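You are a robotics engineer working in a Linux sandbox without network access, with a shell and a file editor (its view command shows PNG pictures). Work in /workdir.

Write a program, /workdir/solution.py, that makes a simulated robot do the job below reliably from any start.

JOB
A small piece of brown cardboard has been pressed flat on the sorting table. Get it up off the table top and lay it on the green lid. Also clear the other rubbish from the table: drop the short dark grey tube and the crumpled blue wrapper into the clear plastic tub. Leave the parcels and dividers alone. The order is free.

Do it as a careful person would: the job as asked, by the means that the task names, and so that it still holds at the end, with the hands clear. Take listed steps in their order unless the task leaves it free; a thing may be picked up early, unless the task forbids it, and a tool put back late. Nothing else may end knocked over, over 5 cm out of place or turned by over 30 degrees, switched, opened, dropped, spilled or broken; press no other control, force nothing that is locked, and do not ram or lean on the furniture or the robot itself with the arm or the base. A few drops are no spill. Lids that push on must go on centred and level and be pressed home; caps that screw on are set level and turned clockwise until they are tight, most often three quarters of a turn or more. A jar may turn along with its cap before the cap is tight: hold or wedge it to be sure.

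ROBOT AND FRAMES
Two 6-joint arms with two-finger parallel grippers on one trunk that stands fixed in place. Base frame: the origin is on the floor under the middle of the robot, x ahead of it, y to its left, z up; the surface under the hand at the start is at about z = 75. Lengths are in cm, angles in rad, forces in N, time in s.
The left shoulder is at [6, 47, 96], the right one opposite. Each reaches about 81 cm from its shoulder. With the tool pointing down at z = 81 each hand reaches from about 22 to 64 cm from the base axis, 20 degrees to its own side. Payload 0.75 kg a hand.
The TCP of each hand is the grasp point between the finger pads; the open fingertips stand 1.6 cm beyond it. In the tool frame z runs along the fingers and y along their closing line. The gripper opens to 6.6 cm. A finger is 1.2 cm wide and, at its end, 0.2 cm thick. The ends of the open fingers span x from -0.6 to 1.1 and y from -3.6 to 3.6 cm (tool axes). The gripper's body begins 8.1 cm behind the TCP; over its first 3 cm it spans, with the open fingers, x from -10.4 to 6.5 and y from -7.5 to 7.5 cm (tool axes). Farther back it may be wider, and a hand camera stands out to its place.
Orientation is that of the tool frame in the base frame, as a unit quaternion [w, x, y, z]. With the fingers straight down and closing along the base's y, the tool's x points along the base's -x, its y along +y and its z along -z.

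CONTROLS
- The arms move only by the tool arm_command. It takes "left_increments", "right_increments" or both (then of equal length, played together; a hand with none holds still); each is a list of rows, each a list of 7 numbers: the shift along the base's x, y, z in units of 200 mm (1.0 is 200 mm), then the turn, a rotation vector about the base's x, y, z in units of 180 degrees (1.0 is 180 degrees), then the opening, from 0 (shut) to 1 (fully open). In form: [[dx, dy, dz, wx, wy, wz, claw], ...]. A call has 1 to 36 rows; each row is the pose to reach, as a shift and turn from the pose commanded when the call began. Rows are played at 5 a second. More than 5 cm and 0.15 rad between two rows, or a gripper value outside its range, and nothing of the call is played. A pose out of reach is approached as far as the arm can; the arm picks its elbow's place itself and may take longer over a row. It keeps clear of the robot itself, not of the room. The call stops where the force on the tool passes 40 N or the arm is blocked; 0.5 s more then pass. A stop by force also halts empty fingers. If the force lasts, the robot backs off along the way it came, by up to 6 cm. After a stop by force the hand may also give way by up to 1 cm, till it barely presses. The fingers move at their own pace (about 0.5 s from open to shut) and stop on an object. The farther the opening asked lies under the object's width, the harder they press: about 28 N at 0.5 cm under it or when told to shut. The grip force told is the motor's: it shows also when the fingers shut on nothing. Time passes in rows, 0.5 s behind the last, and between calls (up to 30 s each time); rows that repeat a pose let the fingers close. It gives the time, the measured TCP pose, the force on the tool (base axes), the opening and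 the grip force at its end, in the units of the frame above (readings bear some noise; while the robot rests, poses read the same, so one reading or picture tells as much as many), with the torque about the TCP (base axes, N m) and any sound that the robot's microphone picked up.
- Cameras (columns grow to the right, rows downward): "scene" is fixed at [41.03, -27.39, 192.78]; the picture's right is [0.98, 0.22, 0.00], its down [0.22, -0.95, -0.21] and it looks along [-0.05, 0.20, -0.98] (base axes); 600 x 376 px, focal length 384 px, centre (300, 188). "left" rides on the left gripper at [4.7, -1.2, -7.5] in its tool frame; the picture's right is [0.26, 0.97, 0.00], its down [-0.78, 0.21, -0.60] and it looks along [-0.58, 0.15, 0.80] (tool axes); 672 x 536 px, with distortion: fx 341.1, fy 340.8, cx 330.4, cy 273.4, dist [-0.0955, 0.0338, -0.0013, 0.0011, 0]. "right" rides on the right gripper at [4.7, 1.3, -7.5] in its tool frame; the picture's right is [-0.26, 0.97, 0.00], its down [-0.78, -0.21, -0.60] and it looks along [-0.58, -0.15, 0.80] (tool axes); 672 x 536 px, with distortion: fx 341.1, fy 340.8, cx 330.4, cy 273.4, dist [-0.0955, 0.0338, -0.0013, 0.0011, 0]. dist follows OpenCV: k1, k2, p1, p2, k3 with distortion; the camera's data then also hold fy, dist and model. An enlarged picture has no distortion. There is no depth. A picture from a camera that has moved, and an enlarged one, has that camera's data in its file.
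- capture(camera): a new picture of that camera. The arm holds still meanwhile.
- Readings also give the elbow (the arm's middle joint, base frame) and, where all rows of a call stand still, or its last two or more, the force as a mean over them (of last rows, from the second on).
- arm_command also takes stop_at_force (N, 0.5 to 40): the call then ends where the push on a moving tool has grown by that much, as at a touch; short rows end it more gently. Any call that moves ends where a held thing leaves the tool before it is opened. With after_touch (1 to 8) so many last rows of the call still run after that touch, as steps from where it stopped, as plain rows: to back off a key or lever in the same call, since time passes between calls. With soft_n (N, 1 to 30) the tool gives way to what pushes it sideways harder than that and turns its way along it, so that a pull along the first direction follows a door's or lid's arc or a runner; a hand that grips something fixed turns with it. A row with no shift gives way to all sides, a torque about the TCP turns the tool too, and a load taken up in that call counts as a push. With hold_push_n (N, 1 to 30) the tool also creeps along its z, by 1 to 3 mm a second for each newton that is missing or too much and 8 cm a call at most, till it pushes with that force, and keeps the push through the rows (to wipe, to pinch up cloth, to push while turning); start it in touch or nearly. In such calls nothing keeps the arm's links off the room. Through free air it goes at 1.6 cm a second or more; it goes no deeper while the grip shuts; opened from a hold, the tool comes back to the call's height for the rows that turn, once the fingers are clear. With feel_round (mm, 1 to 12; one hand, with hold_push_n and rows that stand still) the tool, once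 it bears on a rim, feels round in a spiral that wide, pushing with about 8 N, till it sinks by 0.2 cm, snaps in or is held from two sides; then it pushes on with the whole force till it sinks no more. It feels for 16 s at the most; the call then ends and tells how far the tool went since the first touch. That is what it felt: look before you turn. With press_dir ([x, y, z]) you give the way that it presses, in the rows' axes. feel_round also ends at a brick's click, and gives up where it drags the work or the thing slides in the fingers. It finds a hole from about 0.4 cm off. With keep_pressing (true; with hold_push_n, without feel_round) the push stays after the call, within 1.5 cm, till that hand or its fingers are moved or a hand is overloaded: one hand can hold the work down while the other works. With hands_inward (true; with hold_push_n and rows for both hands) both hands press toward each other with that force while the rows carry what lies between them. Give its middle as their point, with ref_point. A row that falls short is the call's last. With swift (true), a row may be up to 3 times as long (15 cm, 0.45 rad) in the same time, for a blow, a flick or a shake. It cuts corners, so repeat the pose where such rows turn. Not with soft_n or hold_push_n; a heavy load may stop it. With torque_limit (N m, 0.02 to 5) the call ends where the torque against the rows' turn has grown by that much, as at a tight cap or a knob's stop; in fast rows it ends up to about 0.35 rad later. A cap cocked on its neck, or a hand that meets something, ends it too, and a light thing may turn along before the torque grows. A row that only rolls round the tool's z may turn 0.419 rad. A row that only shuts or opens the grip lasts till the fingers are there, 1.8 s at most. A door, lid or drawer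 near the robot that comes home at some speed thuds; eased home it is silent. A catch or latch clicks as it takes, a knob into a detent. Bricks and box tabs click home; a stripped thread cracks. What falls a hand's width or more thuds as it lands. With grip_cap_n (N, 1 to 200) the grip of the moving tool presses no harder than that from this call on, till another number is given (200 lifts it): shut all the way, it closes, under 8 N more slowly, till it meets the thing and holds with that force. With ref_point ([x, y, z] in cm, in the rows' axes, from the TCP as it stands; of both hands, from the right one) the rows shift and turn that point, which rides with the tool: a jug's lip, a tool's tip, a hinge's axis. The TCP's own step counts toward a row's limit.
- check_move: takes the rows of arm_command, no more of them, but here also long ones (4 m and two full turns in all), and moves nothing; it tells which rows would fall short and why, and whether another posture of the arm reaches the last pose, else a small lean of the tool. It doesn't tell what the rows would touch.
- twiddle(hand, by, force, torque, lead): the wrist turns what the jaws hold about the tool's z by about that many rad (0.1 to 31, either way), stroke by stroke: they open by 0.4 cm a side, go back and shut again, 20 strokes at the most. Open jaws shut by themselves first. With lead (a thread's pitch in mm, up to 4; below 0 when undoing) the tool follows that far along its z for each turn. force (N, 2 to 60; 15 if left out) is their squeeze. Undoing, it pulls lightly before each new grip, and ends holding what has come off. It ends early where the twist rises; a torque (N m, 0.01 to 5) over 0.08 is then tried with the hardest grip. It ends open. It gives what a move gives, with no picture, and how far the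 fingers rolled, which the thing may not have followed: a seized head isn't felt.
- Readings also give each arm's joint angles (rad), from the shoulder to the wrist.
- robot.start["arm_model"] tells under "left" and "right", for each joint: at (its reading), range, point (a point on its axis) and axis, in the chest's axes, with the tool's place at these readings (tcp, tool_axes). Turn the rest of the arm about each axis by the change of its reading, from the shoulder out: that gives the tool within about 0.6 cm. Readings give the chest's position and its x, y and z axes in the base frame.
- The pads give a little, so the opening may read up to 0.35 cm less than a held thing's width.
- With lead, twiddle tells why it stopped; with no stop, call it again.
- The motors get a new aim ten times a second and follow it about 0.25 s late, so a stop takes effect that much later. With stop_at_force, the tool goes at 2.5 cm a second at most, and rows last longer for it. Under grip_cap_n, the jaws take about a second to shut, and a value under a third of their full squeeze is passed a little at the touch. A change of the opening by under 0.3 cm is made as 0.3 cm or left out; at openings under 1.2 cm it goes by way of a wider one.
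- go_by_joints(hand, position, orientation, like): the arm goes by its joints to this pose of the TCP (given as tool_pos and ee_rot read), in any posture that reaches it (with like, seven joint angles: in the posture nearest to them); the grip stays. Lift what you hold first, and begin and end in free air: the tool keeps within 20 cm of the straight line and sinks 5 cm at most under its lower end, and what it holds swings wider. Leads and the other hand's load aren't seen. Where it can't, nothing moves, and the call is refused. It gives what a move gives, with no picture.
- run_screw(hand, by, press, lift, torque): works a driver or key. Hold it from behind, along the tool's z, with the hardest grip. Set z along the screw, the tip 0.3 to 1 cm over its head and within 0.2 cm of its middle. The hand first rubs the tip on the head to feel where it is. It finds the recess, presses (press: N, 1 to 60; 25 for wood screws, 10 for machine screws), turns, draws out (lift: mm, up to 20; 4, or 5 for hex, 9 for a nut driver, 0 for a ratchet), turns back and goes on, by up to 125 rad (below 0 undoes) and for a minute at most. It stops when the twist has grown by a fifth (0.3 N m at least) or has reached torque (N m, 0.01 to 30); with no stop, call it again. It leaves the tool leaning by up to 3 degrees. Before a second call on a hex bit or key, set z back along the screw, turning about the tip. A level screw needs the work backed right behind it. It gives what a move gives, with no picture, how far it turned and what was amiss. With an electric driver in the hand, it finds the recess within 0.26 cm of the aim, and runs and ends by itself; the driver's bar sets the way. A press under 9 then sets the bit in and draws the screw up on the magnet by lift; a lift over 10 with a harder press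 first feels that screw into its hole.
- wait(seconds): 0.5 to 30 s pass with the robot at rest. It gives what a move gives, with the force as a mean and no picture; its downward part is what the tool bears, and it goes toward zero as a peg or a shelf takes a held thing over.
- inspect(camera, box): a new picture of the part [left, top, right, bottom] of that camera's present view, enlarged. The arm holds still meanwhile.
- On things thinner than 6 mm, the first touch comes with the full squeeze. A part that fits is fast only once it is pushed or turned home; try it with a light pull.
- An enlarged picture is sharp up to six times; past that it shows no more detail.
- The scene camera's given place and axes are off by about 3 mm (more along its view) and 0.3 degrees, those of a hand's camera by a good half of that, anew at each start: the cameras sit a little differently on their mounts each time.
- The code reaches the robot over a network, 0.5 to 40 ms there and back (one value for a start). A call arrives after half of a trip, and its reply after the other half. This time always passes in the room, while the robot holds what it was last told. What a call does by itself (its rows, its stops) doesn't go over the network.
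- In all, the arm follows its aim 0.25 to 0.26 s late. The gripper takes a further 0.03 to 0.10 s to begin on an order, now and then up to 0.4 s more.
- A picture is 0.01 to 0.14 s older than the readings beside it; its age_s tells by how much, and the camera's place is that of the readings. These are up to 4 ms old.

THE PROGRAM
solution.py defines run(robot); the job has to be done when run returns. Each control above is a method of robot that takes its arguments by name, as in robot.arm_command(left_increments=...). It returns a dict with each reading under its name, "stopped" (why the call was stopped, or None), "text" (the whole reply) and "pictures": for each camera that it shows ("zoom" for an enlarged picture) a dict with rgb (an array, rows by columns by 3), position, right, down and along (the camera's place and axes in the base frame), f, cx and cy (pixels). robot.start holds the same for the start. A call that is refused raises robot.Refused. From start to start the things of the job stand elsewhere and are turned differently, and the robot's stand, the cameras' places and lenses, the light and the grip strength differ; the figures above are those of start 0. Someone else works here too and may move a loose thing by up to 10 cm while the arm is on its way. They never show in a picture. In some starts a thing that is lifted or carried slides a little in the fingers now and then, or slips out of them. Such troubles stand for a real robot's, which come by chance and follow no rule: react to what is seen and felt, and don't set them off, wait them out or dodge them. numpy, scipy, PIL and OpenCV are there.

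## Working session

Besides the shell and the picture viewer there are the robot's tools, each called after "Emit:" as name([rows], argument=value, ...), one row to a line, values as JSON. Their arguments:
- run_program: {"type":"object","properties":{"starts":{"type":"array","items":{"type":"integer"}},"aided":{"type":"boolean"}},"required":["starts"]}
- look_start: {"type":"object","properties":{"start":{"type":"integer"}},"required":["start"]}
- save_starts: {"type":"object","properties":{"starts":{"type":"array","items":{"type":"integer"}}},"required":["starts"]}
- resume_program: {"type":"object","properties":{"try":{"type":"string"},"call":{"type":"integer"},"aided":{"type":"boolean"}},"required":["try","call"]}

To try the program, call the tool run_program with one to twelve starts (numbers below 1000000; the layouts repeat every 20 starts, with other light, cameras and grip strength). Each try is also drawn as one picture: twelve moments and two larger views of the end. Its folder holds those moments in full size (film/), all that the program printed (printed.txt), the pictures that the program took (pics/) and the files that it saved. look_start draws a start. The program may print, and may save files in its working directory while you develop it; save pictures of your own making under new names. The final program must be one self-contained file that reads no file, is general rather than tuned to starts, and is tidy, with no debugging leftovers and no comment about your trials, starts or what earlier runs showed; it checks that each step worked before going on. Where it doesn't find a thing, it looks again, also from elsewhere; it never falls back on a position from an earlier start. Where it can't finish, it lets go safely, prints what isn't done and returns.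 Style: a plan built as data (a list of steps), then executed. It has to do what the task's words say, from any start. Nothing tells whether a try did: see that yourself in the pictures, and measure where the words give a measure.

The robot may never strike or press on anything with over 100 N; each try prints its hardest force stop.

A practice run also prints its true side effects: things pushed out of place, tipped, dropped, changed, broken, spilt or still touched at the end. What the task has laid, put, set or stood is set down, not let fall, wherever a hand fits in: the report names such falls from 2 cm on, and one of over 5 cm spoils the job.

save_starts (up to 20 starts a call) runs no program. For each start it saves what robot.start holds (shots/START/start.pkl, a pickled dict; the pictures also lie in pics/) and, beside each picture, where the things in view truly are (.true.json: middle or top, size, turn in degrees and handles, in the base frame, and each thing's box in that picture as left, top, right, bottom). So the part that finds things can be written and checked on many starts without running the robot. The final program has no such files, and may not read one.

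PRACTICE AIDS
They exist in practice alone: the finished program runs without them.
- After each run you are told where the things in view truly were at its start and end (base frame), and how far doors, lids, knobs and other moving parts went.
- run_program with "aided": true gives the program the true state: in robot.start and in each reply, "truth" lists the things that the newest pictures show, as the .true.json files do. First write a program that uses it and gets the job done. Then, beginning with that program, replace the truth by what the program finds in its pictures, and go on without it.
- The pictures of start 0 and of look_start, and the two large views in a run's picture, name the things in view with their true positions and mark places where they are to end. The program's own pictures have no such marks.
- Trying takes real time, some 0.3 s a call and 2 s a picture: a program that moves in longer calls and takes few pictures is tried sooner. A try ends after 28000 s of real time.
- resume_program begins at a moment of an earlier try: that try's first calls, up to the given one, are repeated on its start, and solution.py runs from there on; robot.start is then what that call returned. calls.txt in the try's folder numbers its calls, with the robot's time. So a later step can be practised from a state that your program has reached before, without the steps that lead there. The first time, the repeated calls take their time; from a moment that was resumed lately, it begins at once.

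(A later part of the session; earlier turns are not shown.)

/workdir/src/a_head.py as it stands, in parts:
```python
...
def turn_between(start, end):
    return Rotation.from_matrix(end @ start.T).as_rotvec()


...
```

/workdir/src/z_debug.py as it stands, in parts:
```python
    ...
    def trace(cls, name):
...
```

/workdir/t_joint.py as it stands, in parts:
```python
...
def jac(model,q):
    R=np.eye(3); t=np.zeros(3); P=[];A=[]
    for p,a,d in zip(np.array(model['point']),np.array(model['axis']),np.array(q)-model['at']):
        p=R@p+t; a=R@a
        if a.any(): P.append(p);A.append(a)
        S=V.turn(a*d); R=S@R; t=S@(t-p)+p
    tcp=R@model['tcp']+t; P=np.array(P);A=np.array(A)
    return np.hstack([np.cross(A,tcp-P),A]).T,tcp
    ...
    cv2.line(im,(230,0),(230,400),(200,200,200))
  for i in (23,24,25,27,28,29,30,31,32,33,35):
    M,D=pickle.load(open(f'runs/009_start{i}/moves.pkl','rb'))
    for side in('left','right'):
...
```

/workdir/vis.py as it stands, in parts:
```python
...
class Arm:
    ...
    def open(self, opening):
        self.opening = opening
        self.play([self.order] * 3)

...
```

```bash
cd /workdir && sed -i "s/for i in (23,24,25,27,28,29,30,31,32,33,35)/for i in (25,26,27,29,32,33,35,36,37,38)/; s/runs\/009_/runs\/010_/" t_joint.py && python3 t_joint.py; cat > tr.sh <<'E'
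# usage: tr.sh run from-pattern lines
awk "/$2/{p=1} p" runs/$1/trace.txt | grep -v "find [a-z]* 52.0" | sed 's/ st\[[^ ]*//; s/  */ /g; s/\[ /[/g' | cut -c1-${4:-150} | head -$3
E
sh tr.sh 010_start37 "^line_up cardboard" 95 120
```

```text
25 l + [ 0.42  0.76 -0.22 -0.75 -0.08  0.53] - [ 0.21 -2.14 -1.15 -1.02 -0.07  0.35]
25 r + [0.18 0.8  0.26 0.02 0.12 0.11] - [-0.31 -0.9  -0.44 -0.01 -0.13 -0.3 ]
26 l + [ 0.1   1.26 -0.5  -3.12  0.32  1.07] - [ 0.31 -1.14 -1.37 -1.09 -0.06  0.85]
26 r + [ 0.61  0.94  0.36 -0.34 -0.21  0.14] - [-0.06 -1.66 -0.48 -0.33 -0.44 -0.03]
27 l + [ 0.57  0.52 -0.44 -0.37 -0.23  0.28] - [ 0.25 -1.23 -1.13  0.18 -0.6   0.52]
27 r + [ 0.5   0.71  0.65 -0.62 -1.45  0.83] - [ 0.33 -1.4  -0.15 -0.73 -2.46  0.57]
29 l + [ 0.15  1.15 -0.81 -0.    0.84  0.08] - [-0.17 -0.83 -1.28 -0.08  0.18 -0.12]
29 r + [ 0.52  0.43 -0.1  -0.83 -0.18  0.97] - [ 0.21 -2.32 -0.57 -1.05 -0.6   0.73]
32 l + [ 0.02  1.   -0.09 -0.9  -0.05  0.23] - [ 0.27 -1.43 -0.84  0.41 -0.47  0.13]
32 r + [ 0.64  0.53  1.13 -0.98 -2.31  1.08] - [-0.58 -1.45  0.45 -1.34 -2.33  0.18]
33 l + [ 0.28  0.82  1.09 -0.33 -0.38  0.66] - [-0.21 -3.05 -0.68 -0.52 -1.42  0.37]
33 r + [ 0.59  0.57  0.9  -0.88 -2.28  0.93] - [ 0.17 -2.04  0.24 -0.81 -2.56 -0.  ]
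35 l + [ 0.41  1.53 -0.91  0.82 -0.06  0.22] - [ 0.42 -0.97 -1.69  0.45 -0.13  0.63]
35 r + [ 0.76  1.17 -0.13 -1.06 -1.07  1.62] - [ 0.39 -0.91 -0.99 -1.49 -0.65  1.25]
36 l + [ 0.43  0.95 -0.09  0.02 -0.44  0.44] - [ 0.19 -2.36 -0.96 -1.26 -0.84 -0.01]
36 r + [-0.31  1.28 -0.68  0.84  0.69 -0.73] - [-0.6  -0.28 -1.52  0.74  0.02 -0.84]
37 l + [ 0.44  1.08 -0.16 -1.06 -0.51  1.58] - [ 0.27 -1.5  -1.1  -1.39 -0.42  0.95]
37 r + [ 0.74  1.56  0.57 -0.69 -1.23  0.92] - [ 0.31 -0.34 -0.73 -0.83 -2.53  0.69]
38 l + [ 0.42  0.85  0.99 -0.45 -0.45  0.05] - [ 0.01 -2.71 -0.69 -0.26 -1.35 -0.59]
38 r + [-0.4   1.79 -0.61  1.18  0.99 -1.35] - [ 0.44 -0.2  -2.17 -0.12  0.12 -1.05]
line_up cardboard lid
 113 143.6 r 31 [31.28, -29.24, 95.86] F [-10.6, -8.0, -3.7] g 6.6 0.1 miss [-0.38 -0.39 -0.64] [0. 3.7 0.3]
 114 144.8 r 3 [31.63, -28.97, 90.55] F [4.0, 1.0, 7.0] g 6.6 0.1 miss [-0.03 -0.12 0.05] [-0.9 1.6 0.2]
 115 capture right ca[30.7,-27.2,75.2]110/0 sp[57.4,12.2,76.2]-98/90 pl[56.5,8.4,81.2]-98/0 cr[56.4,7.6,77.6]163/0
 find cardboard 6.5 [29.74 -27.23 75.4 ] 111.5
 116 146.2 r 4 [29.54, -28.85, 84.13] F [4.2, 2.5, 6.8] g 6.6 0.0 miss [-0.63 -0.52 -0.37] [-1.3 2. 0.3]
 117 147.2 r 2 [29.99, -28.4, 84.7] F [-1.8, -2.2, -6.4] g 6.6 0.0 miss [-0.18 -0.07 0.2 ] [-0.3 1.2 0.5]
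 118 capture right ca[30.7,-27.2,75.2]110/0 sp[57.4,12.2,76.2]-98/90 pl[56.5,8.4,81.2]-98/0 cr[56.4,7.6,77.6]163/0
 find cardboard 3.5 [30.21 -27.53 75.4 ] 111.5
 119 148.6 r 4 [30.05, -27.53, 78.69] F [5.5, 2.1, 5.8] g 6.6 0.0 miss [-0.15 -0.02 0.19] [-0.4 1.2 0.3]
 120 capture right ca[30.7,-27.2,75.2]110/0 sp[57.4,12.2,76.2]-98/90 pl[56.5,8.4,81.2]-98/0 cr[56.4,7.6,77.6]163/0
 find cardboard 3.5 [30.63 -27.82 75.4 ] 111.5
 grasp right [0. 0. 0. 0. 6.6 4.9] skew [-4.68 -1.51 -0.14] offset [0.21 -1.3 0. ]
straddle cardboard lid
 121 149.9 r 2 [30.57, -27.68, 78.05] F [-11.4, -7.2, 2.7] g 6.6 0.1 miss [-0.17 -0.07 0.05] [0.2 1.1 0.1]
 122 capture right ca[30.7,-27.2,75.2]110/0 sp[57.4,12.2,76.2]-98/90 pl[56.5,8.4,81.2]-98/0 cr[56.4,7.6,77.6]163/0
 find cardboard 2.5 [30.84 -27.66 75.4 ] 111.5
feel_down
 123 151.0 r 2 [30.49, -27.51, 77.94] F [-8.7, -7.6, 6.2] g 6.6 0.0 miss [-0.21 -0.23 0.14] [-0.3 1.3 0.1]
 124 151.9 r 2 [30.32, -27.51, 77.76] F [2.0, 0.8, 6.5] g 6.6 0.1 miss [-0.38 -0.23 0.07] [-0.4 1.5 0.3]
 125 152.9 r 2 [30.25, -27.55, 77.57] F [4.0, 2.6, 5.1] g 6.6 0.1 miss [-0.45 -0.27 0.06] [-0.6 1.7 0.2]
 126 153.8 r 2 [30.16, -27.59, 77.39] F [3.9, 1.8, 5.1] g 6.6 0.0 miss [-0.54 -0.31 0.07] [-0.6 1.7 0.2]
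 127 154.8 r 2 [30.09, -27.63, 77.11] F [1.4, 1.2, 5.3] g 6.6 0.1 miss [-0.61 -0.35 -0.03] [-0.7 1.7 0.2]
 128 155.7 r 2 [30.35, -27.44, 76.97] F [-8.9, -8.1, 5.3] g 6.6 0.2 miss [-0.35 -0.16 0.11] [-0.6 1.4 0.3]
 129 156.6 r 2 [30.36, -27.45, 76.87] F [2.3, 1.0, 4.9] g 6.6 0.1 miss [-0.34 -0.17 0.15] [-0.6 1.3 0.3]
 130 157.5 r 2 [30.37, -27.48, 76.83] F [5.3, 2.4, 13.5] g 6.56 0.0 miss [-0.33 -0.2 0.21] [-0.5 1.2 0.5]
 131 158.2 r 1 [30.05, -27.7, 76.91] F [0.0, 1.9, -5.3] g 6.6 0.3 
 feel_down -> True
 132 capture right ca[30.7,-27.2,75.2]110/0 sp[57.4,12.2,76.2]-98/90 pl[56.5,8.4,81.2]-98/0 cr[56.4,7.6,77.6]163/0
 find cardboard 2.5 [30.79 -27.69 75.4 ] 111.5
 133 159.5 r 3 [30.48, -27.56, 78.19] F [10.3, 6.5, -6.1] g 6.6 0.0 miss [-0.16 -0.24 0.19] [-0.3 1.1 0.3]
 134 160.4 r 2 [30.26, -27.6, 78.11] F [4.9, 3.1, 7.1] g 6.6 0.0 miss [-0.38 -0.28 0.11] [-0.7 1.6 0.3]
 135 161.5 r 2 [30.02, -27.67, 78.0] F [4.6, 3.6, 5.3] g 6.6 0.0 miss [-0.62 -0.35 0. ] [-0.8 1.8 0.5]
 136 162.4 r 2 [30.43, -27.38, 78.2] F [-1.0, -1.2, -7.0] g 6.6 0.0 miss [-0.21 -0.06 0.2 ] [-0.2 1. 0.3]
 137 163.4 r 2 [30.23, -27.46, 78.14] F [1.3, 0.8, 5.6] g 6.6 0.1 miss [-0.41 -0.14 0.14] [-0.6 1.5 0.5]
 138 164.3 r 2 [30.09, -27.55, 78.07] F [4.8, 2.8, 5.7] g 6.6 0.1 miss [-0.55 -0.23 0.07] [-0.8 1.6 0.5]
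 139 capture right ca[30.5,-27.3,75.2]110/0 sp[57.4,12.2,76.2]-98/90 pl[56.5,8.4,81.2]-98/0 cr[56.4,7.6,77.6]163/0
 find cardboard 2.5 [30.64 -27.77 75.4 ] 111.5
feel_down
 140 165.3 r 2 [29.9, -27.68, 77.85] F [4.7, 1.8, 6.0] g 6.6 0.0 miss [-0.59 -0.28 0.03] [-0.8 1.7 0.5]
 141 166.2 r 2 [29.82, -27.79, 77.7] F [2.4, 1.6, 5.9] g 6.6 0.2 miss [-0.67 -0.39 0.1 ] [-0.9 1.9 0.5]
 142 167.2 r 2 [30.09, -27.58, 77.49] F [-9.4, -6.2, 5.2] g 6.6 0.1 miss [-0.4 -0.18 0.04] [-0.6 1.4 0.5]
 143 168.1 r 2 [30.1, -27.57, 77.41] F [3.2, 2.3, 6.4] g 6.6 0.1 miss [-0.39 -0.17 0.17] [-0.6 1.3 0.5]
 144 169.0 r 2 [29.99, -27.65, 77.16] F [4.1, 2.5, 6.7] g 6.6 0.1 miss [-0.5 -0.25 0. ] [-0.8 1.6 0.7]
 145 169.9 r 2 [29.93, -27.71, 76.92] F [5.9, 3.9, 5.2] g 6.6 0.0 miss [-0.56 -0.31 0.01] [-0.8 1.4 0.5]
 146 170.8 r 2 [29.95, -27.42, 76.84] F [-10.1, -8.4, 10.5] g 6.53 0.1 miss [-0.54 -0.02 0.17] [-0.1 1.5 -0.5]
 147 171.8 r 2 [30.02, -27.4, 76.83] F [-13.6, -7.5, 15.9] g 6.49 0.1 miss [-0.47 -0. 0.24] [-0.4 1.4 0.1]
 148 172.5 r 1 [29.77, -27.6, 76.94] F [0.1, 3.2, -3.7] g 6.6 0.5 
 feel_down -> True
 149 capture right ca[30.5,-27.3,75.2]110/0 sp[57.4,12.2,76.2]-98/90 pl[56.5,8.4,81.2]-98/0 cr[56.4,7.6,77.6]163/0
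 find cardboard 2.5 [30.58 -27.81 75.4 ] 113.0
 150 173.7 r 3 [30.27, -27.59, 78.18] F [13.0, 8.1, -6.4] g 6.6 0.1 miss [-0.16 -0.15 0.18] [-0.3 1.2 0.4]
 151 174.7 r 2 [30.0, -27.81, 78.2] F [10.7, 6.7, -4.8] g 6.6 0.0 miss [-0.43 -0.37 0.2 ] [-0.5 1.4 0.3]
 152 175.6 r 2 [30.13, -27.64, 78.2] F [-9.4, -7.5, 5.1] g 6.6 0.2 miss [-0.3 -0.2 0.2] [-0.4 1.4 0.4]
 153 176.5 r 2 [30.13, -27.68, 78.14] F [4.9, 1.7, 5.7] g 6.6 0.1 miss [-0.3 -0.24 0.14] [-0.5 1.3 0.5]
 154 177.4 r 2 [29.96, -27.76, 78.01] F [5.2, 2.4, 5.6] g 6.6 0.0 miss [-0.47 -0.32 0.01] [-0.7 1.7 0.3]
 155 178.3 r 2 [29.97, -27.73, 78.14] F [11.8, 7.0, -6.7] g 6.6 0.0 miss [-0.46 -0.29 0.14] [-0.5 1.5 0.1]
 156 capture right ca[30.3,-27.4,75.2]110/0 sp[57.4,12.2,76.2]-98/90 pl[56.5,8.4,81.2]-98/0 cr[56.4,7.6,77.6]163/0
 find cardboard 2.5 [30.53 -27.9 75.4 ] 111.5
feel_down
 157 179.4 r 2 [29.89, -27.79, 77.99] F [3.4, 2.0, 6.2] g 6.6 0.1 miss [-0.49 -0.26 0.1 ] [-0.6 1.5 0.9]
 158 180.3 r 2 [29.77, -27.89, 77.73] F [1.7, 0.4, 5.5] g 6.6 0.0 miss [-0.61 -0.36 -0.01] [-0.9 1.9 0.6]
 159 181.2 r 2 [29.85, -27.84, 77.51] F [4.2, 1.3, 6.2] g 6.6 0.0 miss [-0.53 -0.31 0.03] [-0.7 1.5 0.5]
 160 182.1 r 2 [29.8, -27.87, 77.34] F [3.1, 1.3, 5.7] g 6.6 0.2 miss [-0.58 -0.34 0.08] [-0.8 1.6 0.5]
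 161 183.0 r 2 [30.02, -27.74, 77.2] F [-8.4, -6.6, 5.7] g 6.6 0.0 miss [-0.36 -0.21 0.11] [-0.7 1.3 0.5]
 162 184.0 r 2 [29.94, -27.54, 77.16] F [4.7, 2.5, 5.5] g 6.6 0.0 miss [-0.44 -0.01 0.21] [0.1 1.5 -0.5]
 163 184.9 r 2 [29.64, -27.78, 76.9] F [-2.1, 0.4, 10.6] g 6.53 0.0 miss [-0.74 -0.25 -0.01] [-0.8 2.3 0.3]
 164 185.8 r 2 [29.67, -27.78, 76.87] F [-0.9, 2.1, 18.6] g 6.46 0.1 miss [-0.71 -0.25 0.22] [-0.6 2. 0.5]
 165 186.5 r 1 [29.36, -27.99, 77.0] F [-0.8, 1.2, -3.8] g 6.6 0.2 
 feel_down -> True
 166 capture right ca[30.0,-27.6,75.2]110/0 sp[57.4,12.2,76.2]-98/90 pl[56.5,8.4,81.2]-98/0 cr[56.4,7.6,77.6]163/0
 find cardboard 2.5 [30.14 -28.07 75.4 ] 113.0
SETBACK the fingers do not come down beside it
recover
 167 187.6 r 2 [29.28, -28.03, 77.04] F [0.8, 1.4, -4.1] g 6.6 0.1 
 168 190.5 r 12 [29.43, -27.95, 97.57] F [-0.6, -1.4, -9.6] g 6.6 0.1 miss [0.15 0.08 0.07] [-0.7 1.9 0.4]
 169 197.2 r 31 [23.54, -62.32, 106.5] F [0.5, 2.0, -10.5] g 6.6 0.0 miss [-0.04 -0.51 0.49] [1.3 -0.8 -0.3]
survey cardboard lid
 170 capture scene ca[29.4,-27.9,75.2]110/0 sp[57.4,12.2,76.2]-98/90 pl[56.5,8.4,81.2]-98/0 cr[56.4,7.6,77.6]163/0
 171 inspect scene ca[29.4,-27.9,75.2]110/0 sp[57.4,12.2,76.2]-98/90 pl[56.5,8.4,81.2]-98/0 cr[56.4,7.6,77.6]163/0
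 find lid 4.0 [63.64 -26.1 76.7 ] 34.3
 172 inspect scene ca[29.4,-27.9,75.2]110/0 sp[57.4,12.2,76.2]-98/90 pl[56.5,8.4,81.2]-98/0 cr[56.4,7.6,77.6]163/0
 find cardboard 4.0 [29.42 -27.38 75.4 ] 114.5
make_room cardboard lid
line_up cardboard lid
 173 205.5 r 32 [30.61, -29.96, 96.6] F [3.9, -0.6, 6.9] g 6.6 0.0 miss [0.2 -0.41 0.1 ] [-0. 2.2 0.2]
 174 206.9 r 4 [30.15, -29.8, 90.22] F [3.5, 1.3, 7.4] g 6.6 0.0 miss [-0.26 -0.25 -0.28] [-0.9 2.1 0.2]
 175 capture right ca[29.4,-27.9,75.2]110/0 sp[57.4,12.2,76.2]-98/90 pl[56.5,8.4,81.2]-98/0 cr[56.4,7.6,77.6]163/0
 find cardboard 6.5 [29.56 -28.59 75.4 ] 111.5
 176 208.1 r 3 [29.31, -29.88, 84.35] F [3.9, 1.4, 5.7] g 6.6 0.1 miss [-0.68 -0.19 -0.15] [-0.4 2.5 -0.2]
 177 209.1 r 2 [29.34, -30.07, 84.53] F [11.5, 5.8, -3.6] g 6.6 0.1 miss [-0.65 -0.38 0.03] [-0.5 1.8 0.2]
 178 210.0 r 2 [29.79, -29.79, 84.69] F [-10.0, -6.6, 2.3] g 6.6 0.0 miss [-0.2 -0.1 0.19] [-0.3 1.3 0.3]
 179 capture right ca[29.4,-27.9,75.2]110/0 sp[57.4,12.2,76.2]-98/90 pl[56.5,8.4,81.2]-98/0 cr[56.4,7.6,77.6]163/0
 find cardboard 3.5 [29.64 -28.5 75.4 ] 113.0
 180 211.4 r 4 [29.41, -28.39, 78.76] F [5.1, 2.2, 5.7] g 6.6 0.0 miss [-0.22 0.09 0.26] [0.1 1.7 0.5]
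```

View /workdir/v/joint.png

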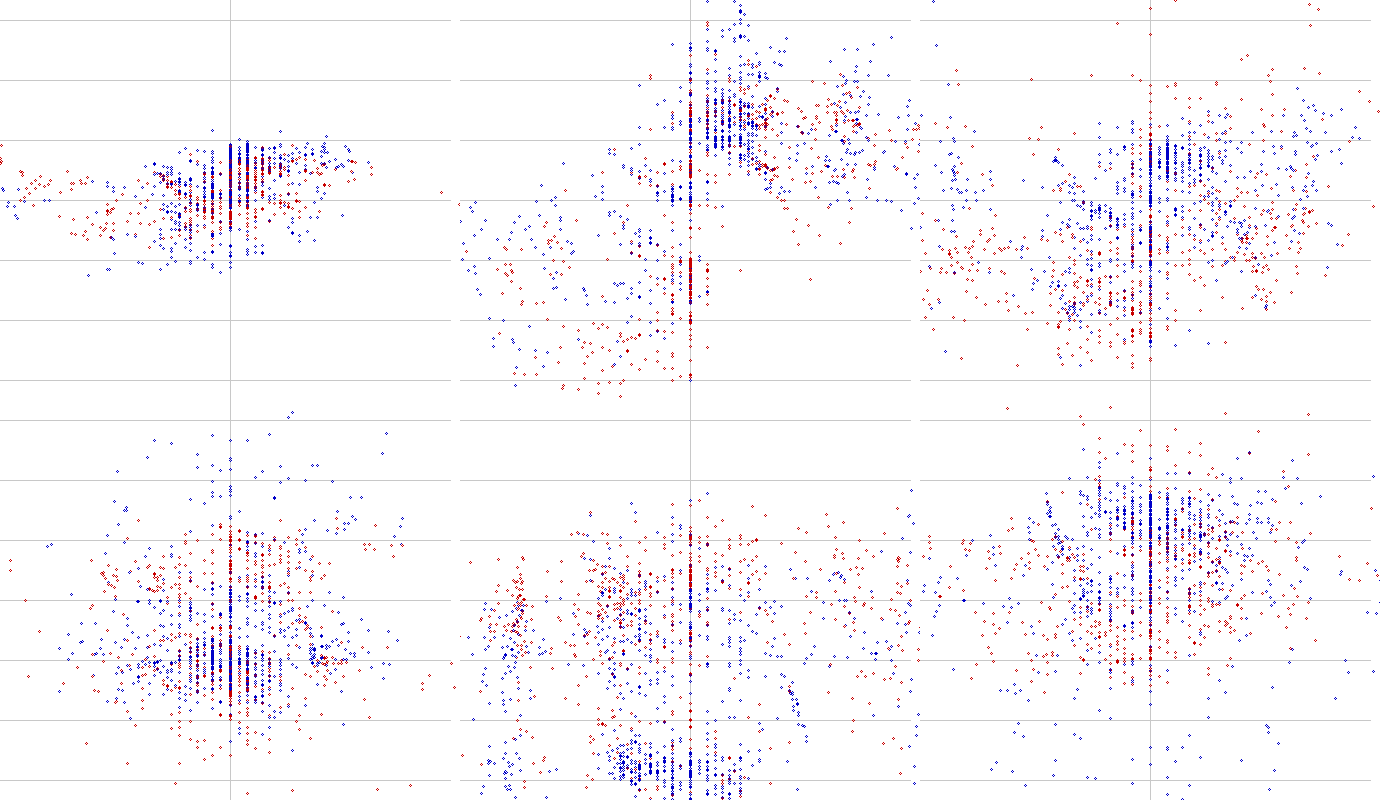

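```bash
cd /workdir && cat > t_lag.py <<'E'
from t_joint import *
import sys
M,D=pickle.load(open(f'runs/{sys.argv[1]}/moves.pkl','rb')); side=sys.argv[2]
np.set_printoptions(floatmode='fixed',sign=' ')
q0=None
for x in [x for x in D if x['side']==side][int(sys.argv[3]):int(sys.argv[4])]:
    r=x['r'];q=r[side+'_joint angles']; J,tcp=jac(M[side],q)
    e=np.r_[x['aim'][0]-x['pose'][0],V.turn_between(x['pose'][1],x['aim'][1])]
    tau=-J.T@np.r_[np.array(r[side+'_contact_force'])/100,r[side+'_torque']]
    print(x['n'],'%2d'%x['rows'],e[:3],np.degrees(e[3:]),'lag',np.degrees(np.linalg.solve(J,e)),'tau',tau)
print(r['text'])
E
python3 t_lag.py 010_start37 right 0 14;  python3 t_lag.py 010_start37 left 0 50 | awk 'NR<=8 || (NR>=22 && NR<=44)'
```

```text
2 24 [-0.23  0.23 -0.38] [-0.68  0.42  0.06] lag [ 0.69 -0.73  1.28 -0.78 -0.71  0.59] tau [-0.32  0.33  4.35 -0.32  2.93 -0.04]
113 31 [ 0.35  0.38 -0.41] [ 0.39 -2.04  0.40] lag [ 0.74 -0.03  0.78 -0.80 -2.68  0.52] tau [ 0.21 -1.31 -5.19  0.14 -2.75 -0.07]
114  3 [-0.06  0.12 -0.93] [-0.18 -1.50  0.09] lag [ 0.87  0.30  1.66 -1.12 -3.09  1.36] tau [ 0.43  2.04  2.75  0.22  0.36  0.03]
116  4 [-0.05  0.15 -0.86] [-0.20 -1.11 -0.04] lag [ 0.82  0.94  0.94 -1.07 -2.64  1.60] tau [ 0.13  2.24  3.03  0.12  0.56  0.04]
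117  2 [ 0.79  0.67  0.41] [ 1.27 -3.41 -0.16] lag [ 0.78 -0.89  0.10 -1.39 -2.70  1.87] tau [ 0.19 -2.69 -2.93  0.09 -0.96 -0.00]
119  4 [-0.04  0.01 -0.84] [-0.29 -1.33  0.09] lag [ 0.73  1.05  0.86 -1.72 -2.78  2.03] tau [ 0.60  2.42  3.12  0.13  0.75 -0.04]
121  2 [ 0.49  0.27 -0.49] [ 0.11 -1.35 -0.29] lag [ 0.31  0.94 -0.26 -0.68 -1.97  1.00] tau [-0.46 -1.17 -5.16  0.19 -2.30  0.06]
123  2 [ 0.52  0.42 -0.56] [ 0.07 -1.97 -0.20] lag [ 0.74  0.96 -0.15 -1.20 -2.64  1.72] tau [ 0.17 -0.53 -4.53  0.20 -2.73 -0.04]
124  2 [ 0.03  0.12 -0.75] [-0.38 -1.49  0.03] lag [ 0.87  0.91  0.63 -1.34 -2.71  1.74] tau [ 0.11  1.97  1.52  0.02 -0.11  0.05]
125  2 [-0.01  0.09 -0.76] [-0.27 -1.51  0.03] lag [ 0.81  0.84  0.81 -1.19 -2.88  1.55] tau [ 0.05  2.04  2.50 -0.02  0.45  0.06]
126  2 [-0.03  0.05 -0.81] [-0.36 -1.38  0.03] lag [ 0.78  0.97  0.76 -1.21 -2.80  1.55] tau [ 0.25  1.97  2.29  0.05  0.39  0.04]
127  2 [ 0.05  0.09 -0.73] [-0.28 -1.42  0.03] lag [ 0.73  0.91  0.61 -1.18 -2.66  1.49] tau [-0.05  1.57  1.22 -0.09 -0.13 -0.00]
128  2 [ 0.57  0.46 -0.52] [ 0.41 -2.13  0.04] lag [ 0.64  0.84 -0.09 -0.92 -2.85  1.15] tau [ 0.28 -1.02 -4.98  0.20 -2.81 -0.08]
129  2 [-0.02  0.06 -0.80] [-0.14 -1.25  0.05] lag [ 0.63  0.99  0.70 -0.83 -2.73  1.08] tau [ 0.18  1.59  1.43  0.00  0.02 -0.00]
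clock: 156.6
left_tool_pos: [28.96, 49.5, 108.36]
left_ee_rot: [0.008, -0.055, 0.998, -0.006]
left_contact_force: [6.4, 0.8, 0.7]
left_torque: [-0.03, -0.08, 0.02]
left_grip_width: 6.56
left_grasp_force: 0.1
left_joint angles: [-0.119, -0.431, 0.0, 1.916, 0.012, 1.642, -0.01]
left_elbow: [-1.1, 46.22, 125.71]
right_tool_pos: [30.36, -27.45, 76.87]
right_ee_rot: [0.011, 0.828, -0.559, -0.049]
right_contact_force: [2.3, 1.0, 4.9]
right_torque: [-0.23, 0.34, 0.03]
right_grip_width: 6.6
right_grasp_force: 0.1
right_joint angles: [0.621, 0.36, 0.0, 2.213, 0.145, 0.63, -1.452]
right_elbow: [19.11, -37.6, 121.99]
right joints allow a turn about the tool's z of: [4.538, -1.571]
chest position: [-0.01, 0.01, 96.01]
chest axes: [[1.0, 0.0, 0.0], [0.0, 1.0, 0.0], [0.0, 0.0, 1.0]]
1 19 [-0.42 -0.08 -0.33] [ 0.88 -0.79 -0.14] lag [ 0.71 -1.43  1.74 -0.76 -1.23  0.53] tau [-0.14  0.29  4.79 -0.10  3.17 -0.01]
6 16 [ 0.30 -0.51 -0.34] [-0.01  0.06  0.27] lag [ 0.16  1.24 -1.14  0.05 -0.06  0.42] tau [ 0.23 -1.21 -5.75 -0.03 -3.94  0.05]
7  3 [ 0.01 -0.23 -1.00] [ 0.34  1.00  0.14] lag [-0.02  1.57 -0.34  0.52 -0.30 -0.08] tau [ 0.10  2.80  2.97  0.18  0.56  0.03]
9  3 [ 0.10 -0.21 -0.77] [ 0.37  0.89  0.14] lag [-0.08  1.47 -0.65  0.42  0.06 -0.10] tau [ 0.31  1.91  0.96  0.08 -0.10 -0.02]
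10  4 [ 0.12 -0.16 -0.85] [ 0.61  0.77 -0.17] lag [-0.00  1.71 -1.00  0.11  0.28 -0.23] tau [-0.37  2.52  2.22 -0.21  0.26 -0.05]
12  3 [ 0.18  0.02 -0.91] [ 0.61  0.83 -0.25] lag [-0.23  1.79 -1.13  0.15  0.35 -0.58] tau [ 0.21  3.22  3.32 -0.06  0.86 -0.09]
13  2 [ 0.97 -0.82  1.44] [-1.54 -1.41 -0.15] lag [-0.15 -0.92 -1.81  0.21  0.64 -0.43] tau [-0.02 -4.52 -2.90  0.09 -0.06  0.03]
15  2 [ 0.91 -0.77  1.34] [-1.57 -1.30 -0.15] lag [-0.19 -0.87 -1.64  0.34  0.49 -0.55] tau [ 0.01 -4.06 -2.72  0.10 -0.09  0.03]
35  3 [ 0.67 -0.68  1.40] [-2.65 -2.65  0.07] lag [ 0.08 -1.71  0.65 -2.02 -2.13  2.24] tau [-1.16 -1.24  2.82 -0.08  2.10 -0.07]
36  2 [ 0.78 -1.25  1.89] [-3.70 -3.19 -0.33] lag [ 0.27 -2.02  0.22 -1.99 -2.63  2.17] tau [ 0.22 -4.18 -2.98 -0.53 -0.88 -0.04]
37  2 [ 0.52 -0.85  1.60] [-3.15 -2.97 -0.54] lag [ 0.30 -2.18  1.17 -2.21 -2.85  2.18] tau [-0.66 -1.80  2.85  0.09  2.28 -0.05]
38  2 [ 0.50 -0.69  1.47] [-2.65 -3.00 -0.15] lag [ 0.36 -1.99  1.11 -2.54 -2.39  2.70] tau [-1.09 -0.86  5.13  0.28  3.47 -0.05]
40  2 [ 0.48 -0.66 -0.29] [-1.69 -2.15 -0.04] lag [ 0.30  0.53  0.19 -2.46 -2.72  2.82] tau [ 0.76 -0.89 -5.41 -0.65 -3.57 -0.07]
41  2 [ 0.23 -0.17 -0.69] [-0.81 -1.65 -0.15] lag [ 0.23  0.60  0.91 -2.46 -2.56  2.60] tau [ 0.22  2.82  1.57  0.24 -0.19 -0.06]
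42  2 [ 0.09 -0.17 -0.75] [-0.78 -1.34 -0.12] lag [ 0.28  0.64  0.89 -2.14 -2.40  2.45] tau [-0.20  3.15  3.18  0.39  0.84 -0.04]
43  2 [ 0.58 -0.60 -0.26] [-1.72 -2.05 -0.08] lag [ 0.11  0.52  0.11 -2.34 -2.69  2.56] tau [ 1.17 -0.46 -5.39 -0.53 -3.70 -0.06]
44  2 [ 0.21 -0.32 -0.67] [-1.19 -1.60 -0.43] lag [ 0.24  0.60  0.86 -2.32 -2.89  2.41] tau [ 0.26  3.08  0.86  0.15 -0.75 -0.06]
45  2 [ 0.40  0.11 -1.34] [-0.83 -1.32  0.34] lag [-0.21  1.35  0.90 -2.47 -3.10  2.93] tau [-0.87  6.35  1.52  0.03 -1.44  0.01]
46  1 [ 0.35 -0.34  0.05] [-1.18 -1.29  0.21] lag [ 0.05 -0.01  0.19 -1.27 -1.53  1.64] tau [ 0.84 -2.65 -3.71 -0.29 -1.44  0.06]
47  3 [ 0.49 -0.56  0.07] [-1.72 -1.99 -0.23] lag [ 0.15 -0.07  0.39 -1.93 -2.47  2.02] tau [ 0.13 -0.03 -1.61 -0.07 -1.32  0.07]
48  2 [ 0.48 -0.55  0.07] [-1.72 -1.99 -0.23] lag [ 0.15 -0.09  0.43 -1.95 -2.49  2.04] tau [-0.30 -0.53 -1.64 -0.25 -1.11  0.00]
49  7 [ 0.43 -0.76  1.41] [-2.90 -2.76 -0.19] lag [ 0.33 -1.99  1.15 -2.09 -2.60  2.44] tau [-1.44 -0.76  5.12  0.20  3.45 -0.05]
50  3 [ 0.43 -0.71  1.41] [-3.05 -2.87 -0.23] lag [ 0.31 -2.13  1.42 -2.23 -2.92  2.57] tau [-0.75 -1.01  4.45  0.28  3.03 -0.05]
51  3 [ 0.45 -0.68  1.33] [-2.93 -2.68 -0.47] lag [ 0.21 -2.00  1.31 -2.03 -2.88  2.09] tau [-1.10 -0.14  5.41  0.36  3.37 -0.03]
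52  3 [ 0.57 -0.57 -0.27] [-1.74 -1.96 -0.08] lag [ 0.06  0.47  0.22 -2.12 -2.77  2.36] tau [ 0.36 -0.67 -4.99 -0.63 -3.25  0.00]
53  2 [ 0.37 -0.26 -0.28] [-0.71 -1.52 -0.17] lag [ 0.14  0.40  0.28 -1.91 -1.75  1.80] tau [ 0.02  0.00 -2.11 -0.20 -1.15  0.04]
54  9 [ 0.23 -0.37  1.96] [-3.26 -2.87 -0.25] lag [ 0.22 -2.90  1.22 -0.79 -2.48  0.94] tau [ 0.04 -4.55 -3.12 -0.49 -0.05 -0.02]
56 23 [ 0.47 -0.20  0.19] [-0.18 -0.97  1.01] lag [ 0.20  0.59 -1.10 -1.40 -0.30  1.71] tau [-0.49 -2.53 -7.18 -0.04 -5.04  0.14]
57  2 [ 0.10 -0.09 -0.36] [ 0.64 -0.66  0.72] lag [ 0.44  0.43 -0.01 -1.88 -0.46  1.78] tau [-0.58  3.56  3.53 -0.16  1.40 -0.05]
59  3 [ 0.12 -0.08 -0.31] [ 0.64 -0.77  0.62] lag [ 0.42  0.37  0.04 -1.88 -0.54  1.65] tau [ 0.08  1.05 -0.69  0.12 -0.72  0.05]
60  4 [ 0.11 -0.23  2.39] [-1.03 -2.64  0.30] lag [ 0.46 -1.91 -0.26 -1.37 -0.51  1.01] tau [ 0.27 -4.85 -4.76  0.10 -2.08  0.01]
```

```bash
cd /workdir && sed -i "s/,'tau',tau)/,'q',np.delete(q,2))/; /r\['text'\]/d" t_lag.py; python3 t_lag.py 010_start37 left 6 24; grep "grasp" runs/010_start37/trace.txt | head -4; python3 t_lag.py 010_start37 left 42 60;
```

```text
13  2 [ 0.97 -0.82  1.44] [-1.54 -1.41 -0.15] lag [-0.15 -0.92 -1.81  0.21  0.64 -0.43] q [ 0.75  0.55  1.70  0.00  0.90  1.19]
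15  2 [ 0.91 -0.77  1.34] [-1.57 -1.30 -0.15] lag [-0.19 -0.87 -1.64  0.34  0.49 -0.55] q [ 0.75  0.55  1.70  0.00  0.90  1.19]
16 10 [ 0.22 -0.22  1.60] [-1.49 -1.19  0.23] lag [-0.12 -1.23 -1.23  0.29  0.57  0.07] q [ 0.75  0.33  1.41  0.00  1.40  1.20]
17 16 [-0.33 -0.10 -0.40] [ 1.15 -0.57 -0.10] lag [ 1.03 -1.16  1.64 -1.06 -1.23  0.84] q [-0.14 -0.41  1.94  0.04  1.62 -0.04]
21 29 [ 0.22 -0.38 -0.22] [-0.98 -1.87 -0.68] lag [ 0.42 -0.32  1.28 -1.27 -2.73  0.87] q [ 0.94  0.33  1.48 -0.30  1.22 -1.35]
22  3 [ 0.01 -0.14 -0.94] [-0.76 -1.64 -0.31] lag [ 0.47  0.04  2.20 -1.68 -3.46  1.90] q [ 0.95  0.38  1.58 -0.32  1.07 -1.28]
24  3 [ 0.10 -0.14 -0.58] [-0.74 -1.49 -0.09] lag [ 0.34 -0.02  1.52 -1.45 -2.64  1.69] q [ 0.96  0.38  1.60 -0.33  1.06 -1.27]
25  3 [ 0.44 -0.27 -0.64] [-1.09 -1.58 -0.48] lag [-0.01  0.48  0.88 -1.51 -3.03  1.19] q [ 0.94  0.51  1.60 -0.34  0.92 -1.34]
26  2 [ 0.51 -0.82  1.33] [-3.06 -3.06 -0.28] lag [ 0.34 -1.75  0.84 -1.67 -3.05  1.85] q [ 0.94  0.51  1.58 -0.34  0.92 -1.33]
28  3 [ 0.27 -0.47 -0.49] [-1.25 -1.55 -0.50] lag [ 0.24  0.51  0.54 -1.70 -2.73  1.63] q [ 0.94  0.64  1.57 -0.37  0.81 -1.28]
29  2 [ 0.75 -0.78  1.31] [-2.78 -2.89 -0.16] lag [ 0.10 -1.58  0.60 -1.92 -2.65  1.94] q [ 0.93  0.64  1.57 -0.37  0.80 -1.29]
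30  2 [ 0.78 -1.06  1.84] [-3.49 -3.34 -0.49] lag [ 0.22 -2.25  0.72 -1.92 -3.00  1.81] q [ 0.94  0.64  1.57 -0.36  0.81 -1.29]
31  2 [ 0.77 -1.00  1.80] [-3.41 -3.58 -0.21] lag [ 0.30 -2.22  0.84 -2.33 -3.05  2.45] q [ 0.94  0.63  1.57 -0.36  0.81 -1.30]
33  3 [ 0.23 -0.30 -0.58] [-0.95 -1.70 -0.33] lag [ 0.30  0.54  0.78 -2.39 -2.55  2.43] q [ 0.98  0.65  1.57 -0.44  0.81 -1.18]
34  2 [ 0.62 -0.84  1.07] [-2.84 -2.85 -0.46] lag [ 0.22 -1.38  0.80 -2.35 -2.92  2.31] q [ 0.98  0.65  1.57 -0.44  0.82 -1.19]
35  3 [ 0.67 -0.68  1.40] [-2.65 -2.65  0.07] lag [ 0.08 -1.71  0.65 -2.02 -2.13  2.24] q [ 0.98  0.65  1.57 -0.44  0.81 -1.18]
36  2 [ 0.78 -1.25  1.89] [-3.70 -3.19 -0.33] lag [ 0.27 -2.02  0.22 -1.99 -2.63  2.17] q [ 0.98  0.65  1.56 -0.44  0.81 -1.18]
37  2 [ 0.52 -0.85  1.60] [-3.15 -2.97 -0.54] lag [ 0.30 -2.18  1.17 -2.21 -2.85  2.18] q [ 0.98  0.65  1.56 -0.44  0.82 -1.18]
  grasp left [0.   0.26 0.21 0.   3.7  1.7 ] skew [-2.55  0.54 -0.69] offset [-0.31 -1.5   0.  ]
  grasp left [3.14 0.   0.   0.   6.6  5.8 ] skew [-1.84  0.25 -0.5 ] offset [-0.47 -1.22  0.  ]
  grasp right [0.  0.  0.  0.  6.6 4.9] skew [-4.68 -1.51 -0.14] offset [ 0.21 -1.3   0.  ]
  grasp right [0.  0.  0.  0.  6.6 4.9] skew [-3.92 -2.09 -0.2 ] offset [ 0.16 -0.96  0.  ]
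59  3 [ 0.12 -0.08 -0.31] [ 0.64 -0.77  0.62] lag [ 0.42  0.37  0.04 -1.88 -0.54  1.65] q [ 0.68  0.67  1.08 -0.05  0.84  0.03]
60  4 [ 0.11 -0.23  2.39] [-1.03 -2.64  0.30] lag [ 0.46 -1.91 -0.26 -1.37 -0.51  1.01] q [ 0.68  0.67  0.97 -0.02  0.97  0.01]
61 22 [-0.37 -0.12 -0.40] [ 1.30 -0.13  0.37] lag [ 1.33 -0.96  1.51 -1.32 -0.83  1.58] q [-0.11 -0.43  1.92  0.00  1.63 -0.01]
68 20 [ 0.13 -0.56 -0.32] [ 0.21 -0.89 -0.12] lag [ 0.63  1.01 -0.83 -0.89 -0.41  0.72] q [ 1.05  0.27  1.52 -0.04  1.35  0.24]
69  2 [-0.02 -0.20 -0.89] [ 0.91 -0.77  0.16] lag [ 0.67  1.08  0.19 -1.16 -0.80  1.19] q [ 1.07  0.29  1.57 -0.04  1.28  0.25]
71  4 [ 0.07 -0.37 -0.73] [ 0.46 -1.09 -0.57] lag [ 0.67  1.14 -0.31 -1.32 -0.92  0.69] q [ 1.08  0.42  1.59 -0.04  1.14  0.13]
73  3 [ 0.38 -0.39 -0.69] [ 0.27 -1.37 -0.04] lag [ 0.40  1.32 -0.82 -1.59 -0.88  1.25] q [ 1.07  0.55  1.60 -0.04  1.01  0.10]
74  2 [ 0.40 -0.78 -0.20] [-0.19 -1.60  0.34] lag [ 0.60  1.13 -1.56 -1.58 -0.43  1.81] q [ 1.08  0.55  1.59 -0.04  1.00  0.10]
76  3 [ 0.42 -0.56 -0.30] [ 0.30 -0.78 -0.17] lag [ 0.23  1.37 -1.85 -0.96  0.36  0.55] q [ 1.06  0.59  1.52 -0.02  1.03  0.07]
78  2 [ 0.34 -0.37 -0.45] [ 0.63 -1.06  0.17] lag [ 0.37  1.29 -1.36 -1.46  0.13  1.29] q [ 1.06  0.60  1.51 -0.02  1.02  0.09]
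79  2 [ 0.01  0.01 -0.75] [ 1.39 -0.76  0.33] lag [ 0.55  1.28 -0.65 -1.55  0.25  1.71] q [ 1.06  0.61  1.54 -0.03  1.02  0.09]
80  2 [ 0.29 -0.59 -0.44] [ 0.29 -1.45  0.14] lag [ 0.63  1.28 -1.39 -1.67 -0.30  1.70] q [ 1.06  0.62  1.54 -0.02  1.00  0.09]
81  2 [ 0.37 -0.73 -0.31] [ 0.10 -1.58  0.10] lag [ 0.63  1.28 -1.69 -1.73 -0.23  1.71] q [ 1.06  0.63  1.53 -0.02  0.98  0.09]
82  2 [ 0.32 -0.60 -0.39] [ 0.25 -1.49  0.10] lag [ 0.62  1.24 -1.45 -1.74 -0.26  1.70] q [ 1.07  0.64  1.52 -0.02  0.97  0.09]
83  2 [-0.01 -0.09 -0.75] [ 1.04 -0.71  0.07] lag [ 0.54  1.29 -0.70 -1.37  0.02  1.41] q [ 1.07  0.65  1.55 -0.03  0.96  0.10]
84  2 [ 0.52 -0.64 -0.36] [-0.11 -1.39  0.39] lag [ 0.32  1.26 -1.60 -1.42 -0.40  1.56] q [ 1.06  0.66  1.55 -0.03  0.95  0.10]
85  2 [ 0.40 -0.75 -0.35] [-0.12 -1.36 -0.02] lag [ 0.50  1.32 -1.74 -1.42 -0.31  1.34] q [ 1.06  0.68  1.53 -0.03  0.93  0.10]
86  2 [ 0.21 -0.51 -0.53] [ 0.54 -1.06  0.18] lag [ 0.58  1.45 -1.59 -1.51  0.14  1.67] q [ 1.06  0.68  1.53 -0.03  0.91  0.09]
```

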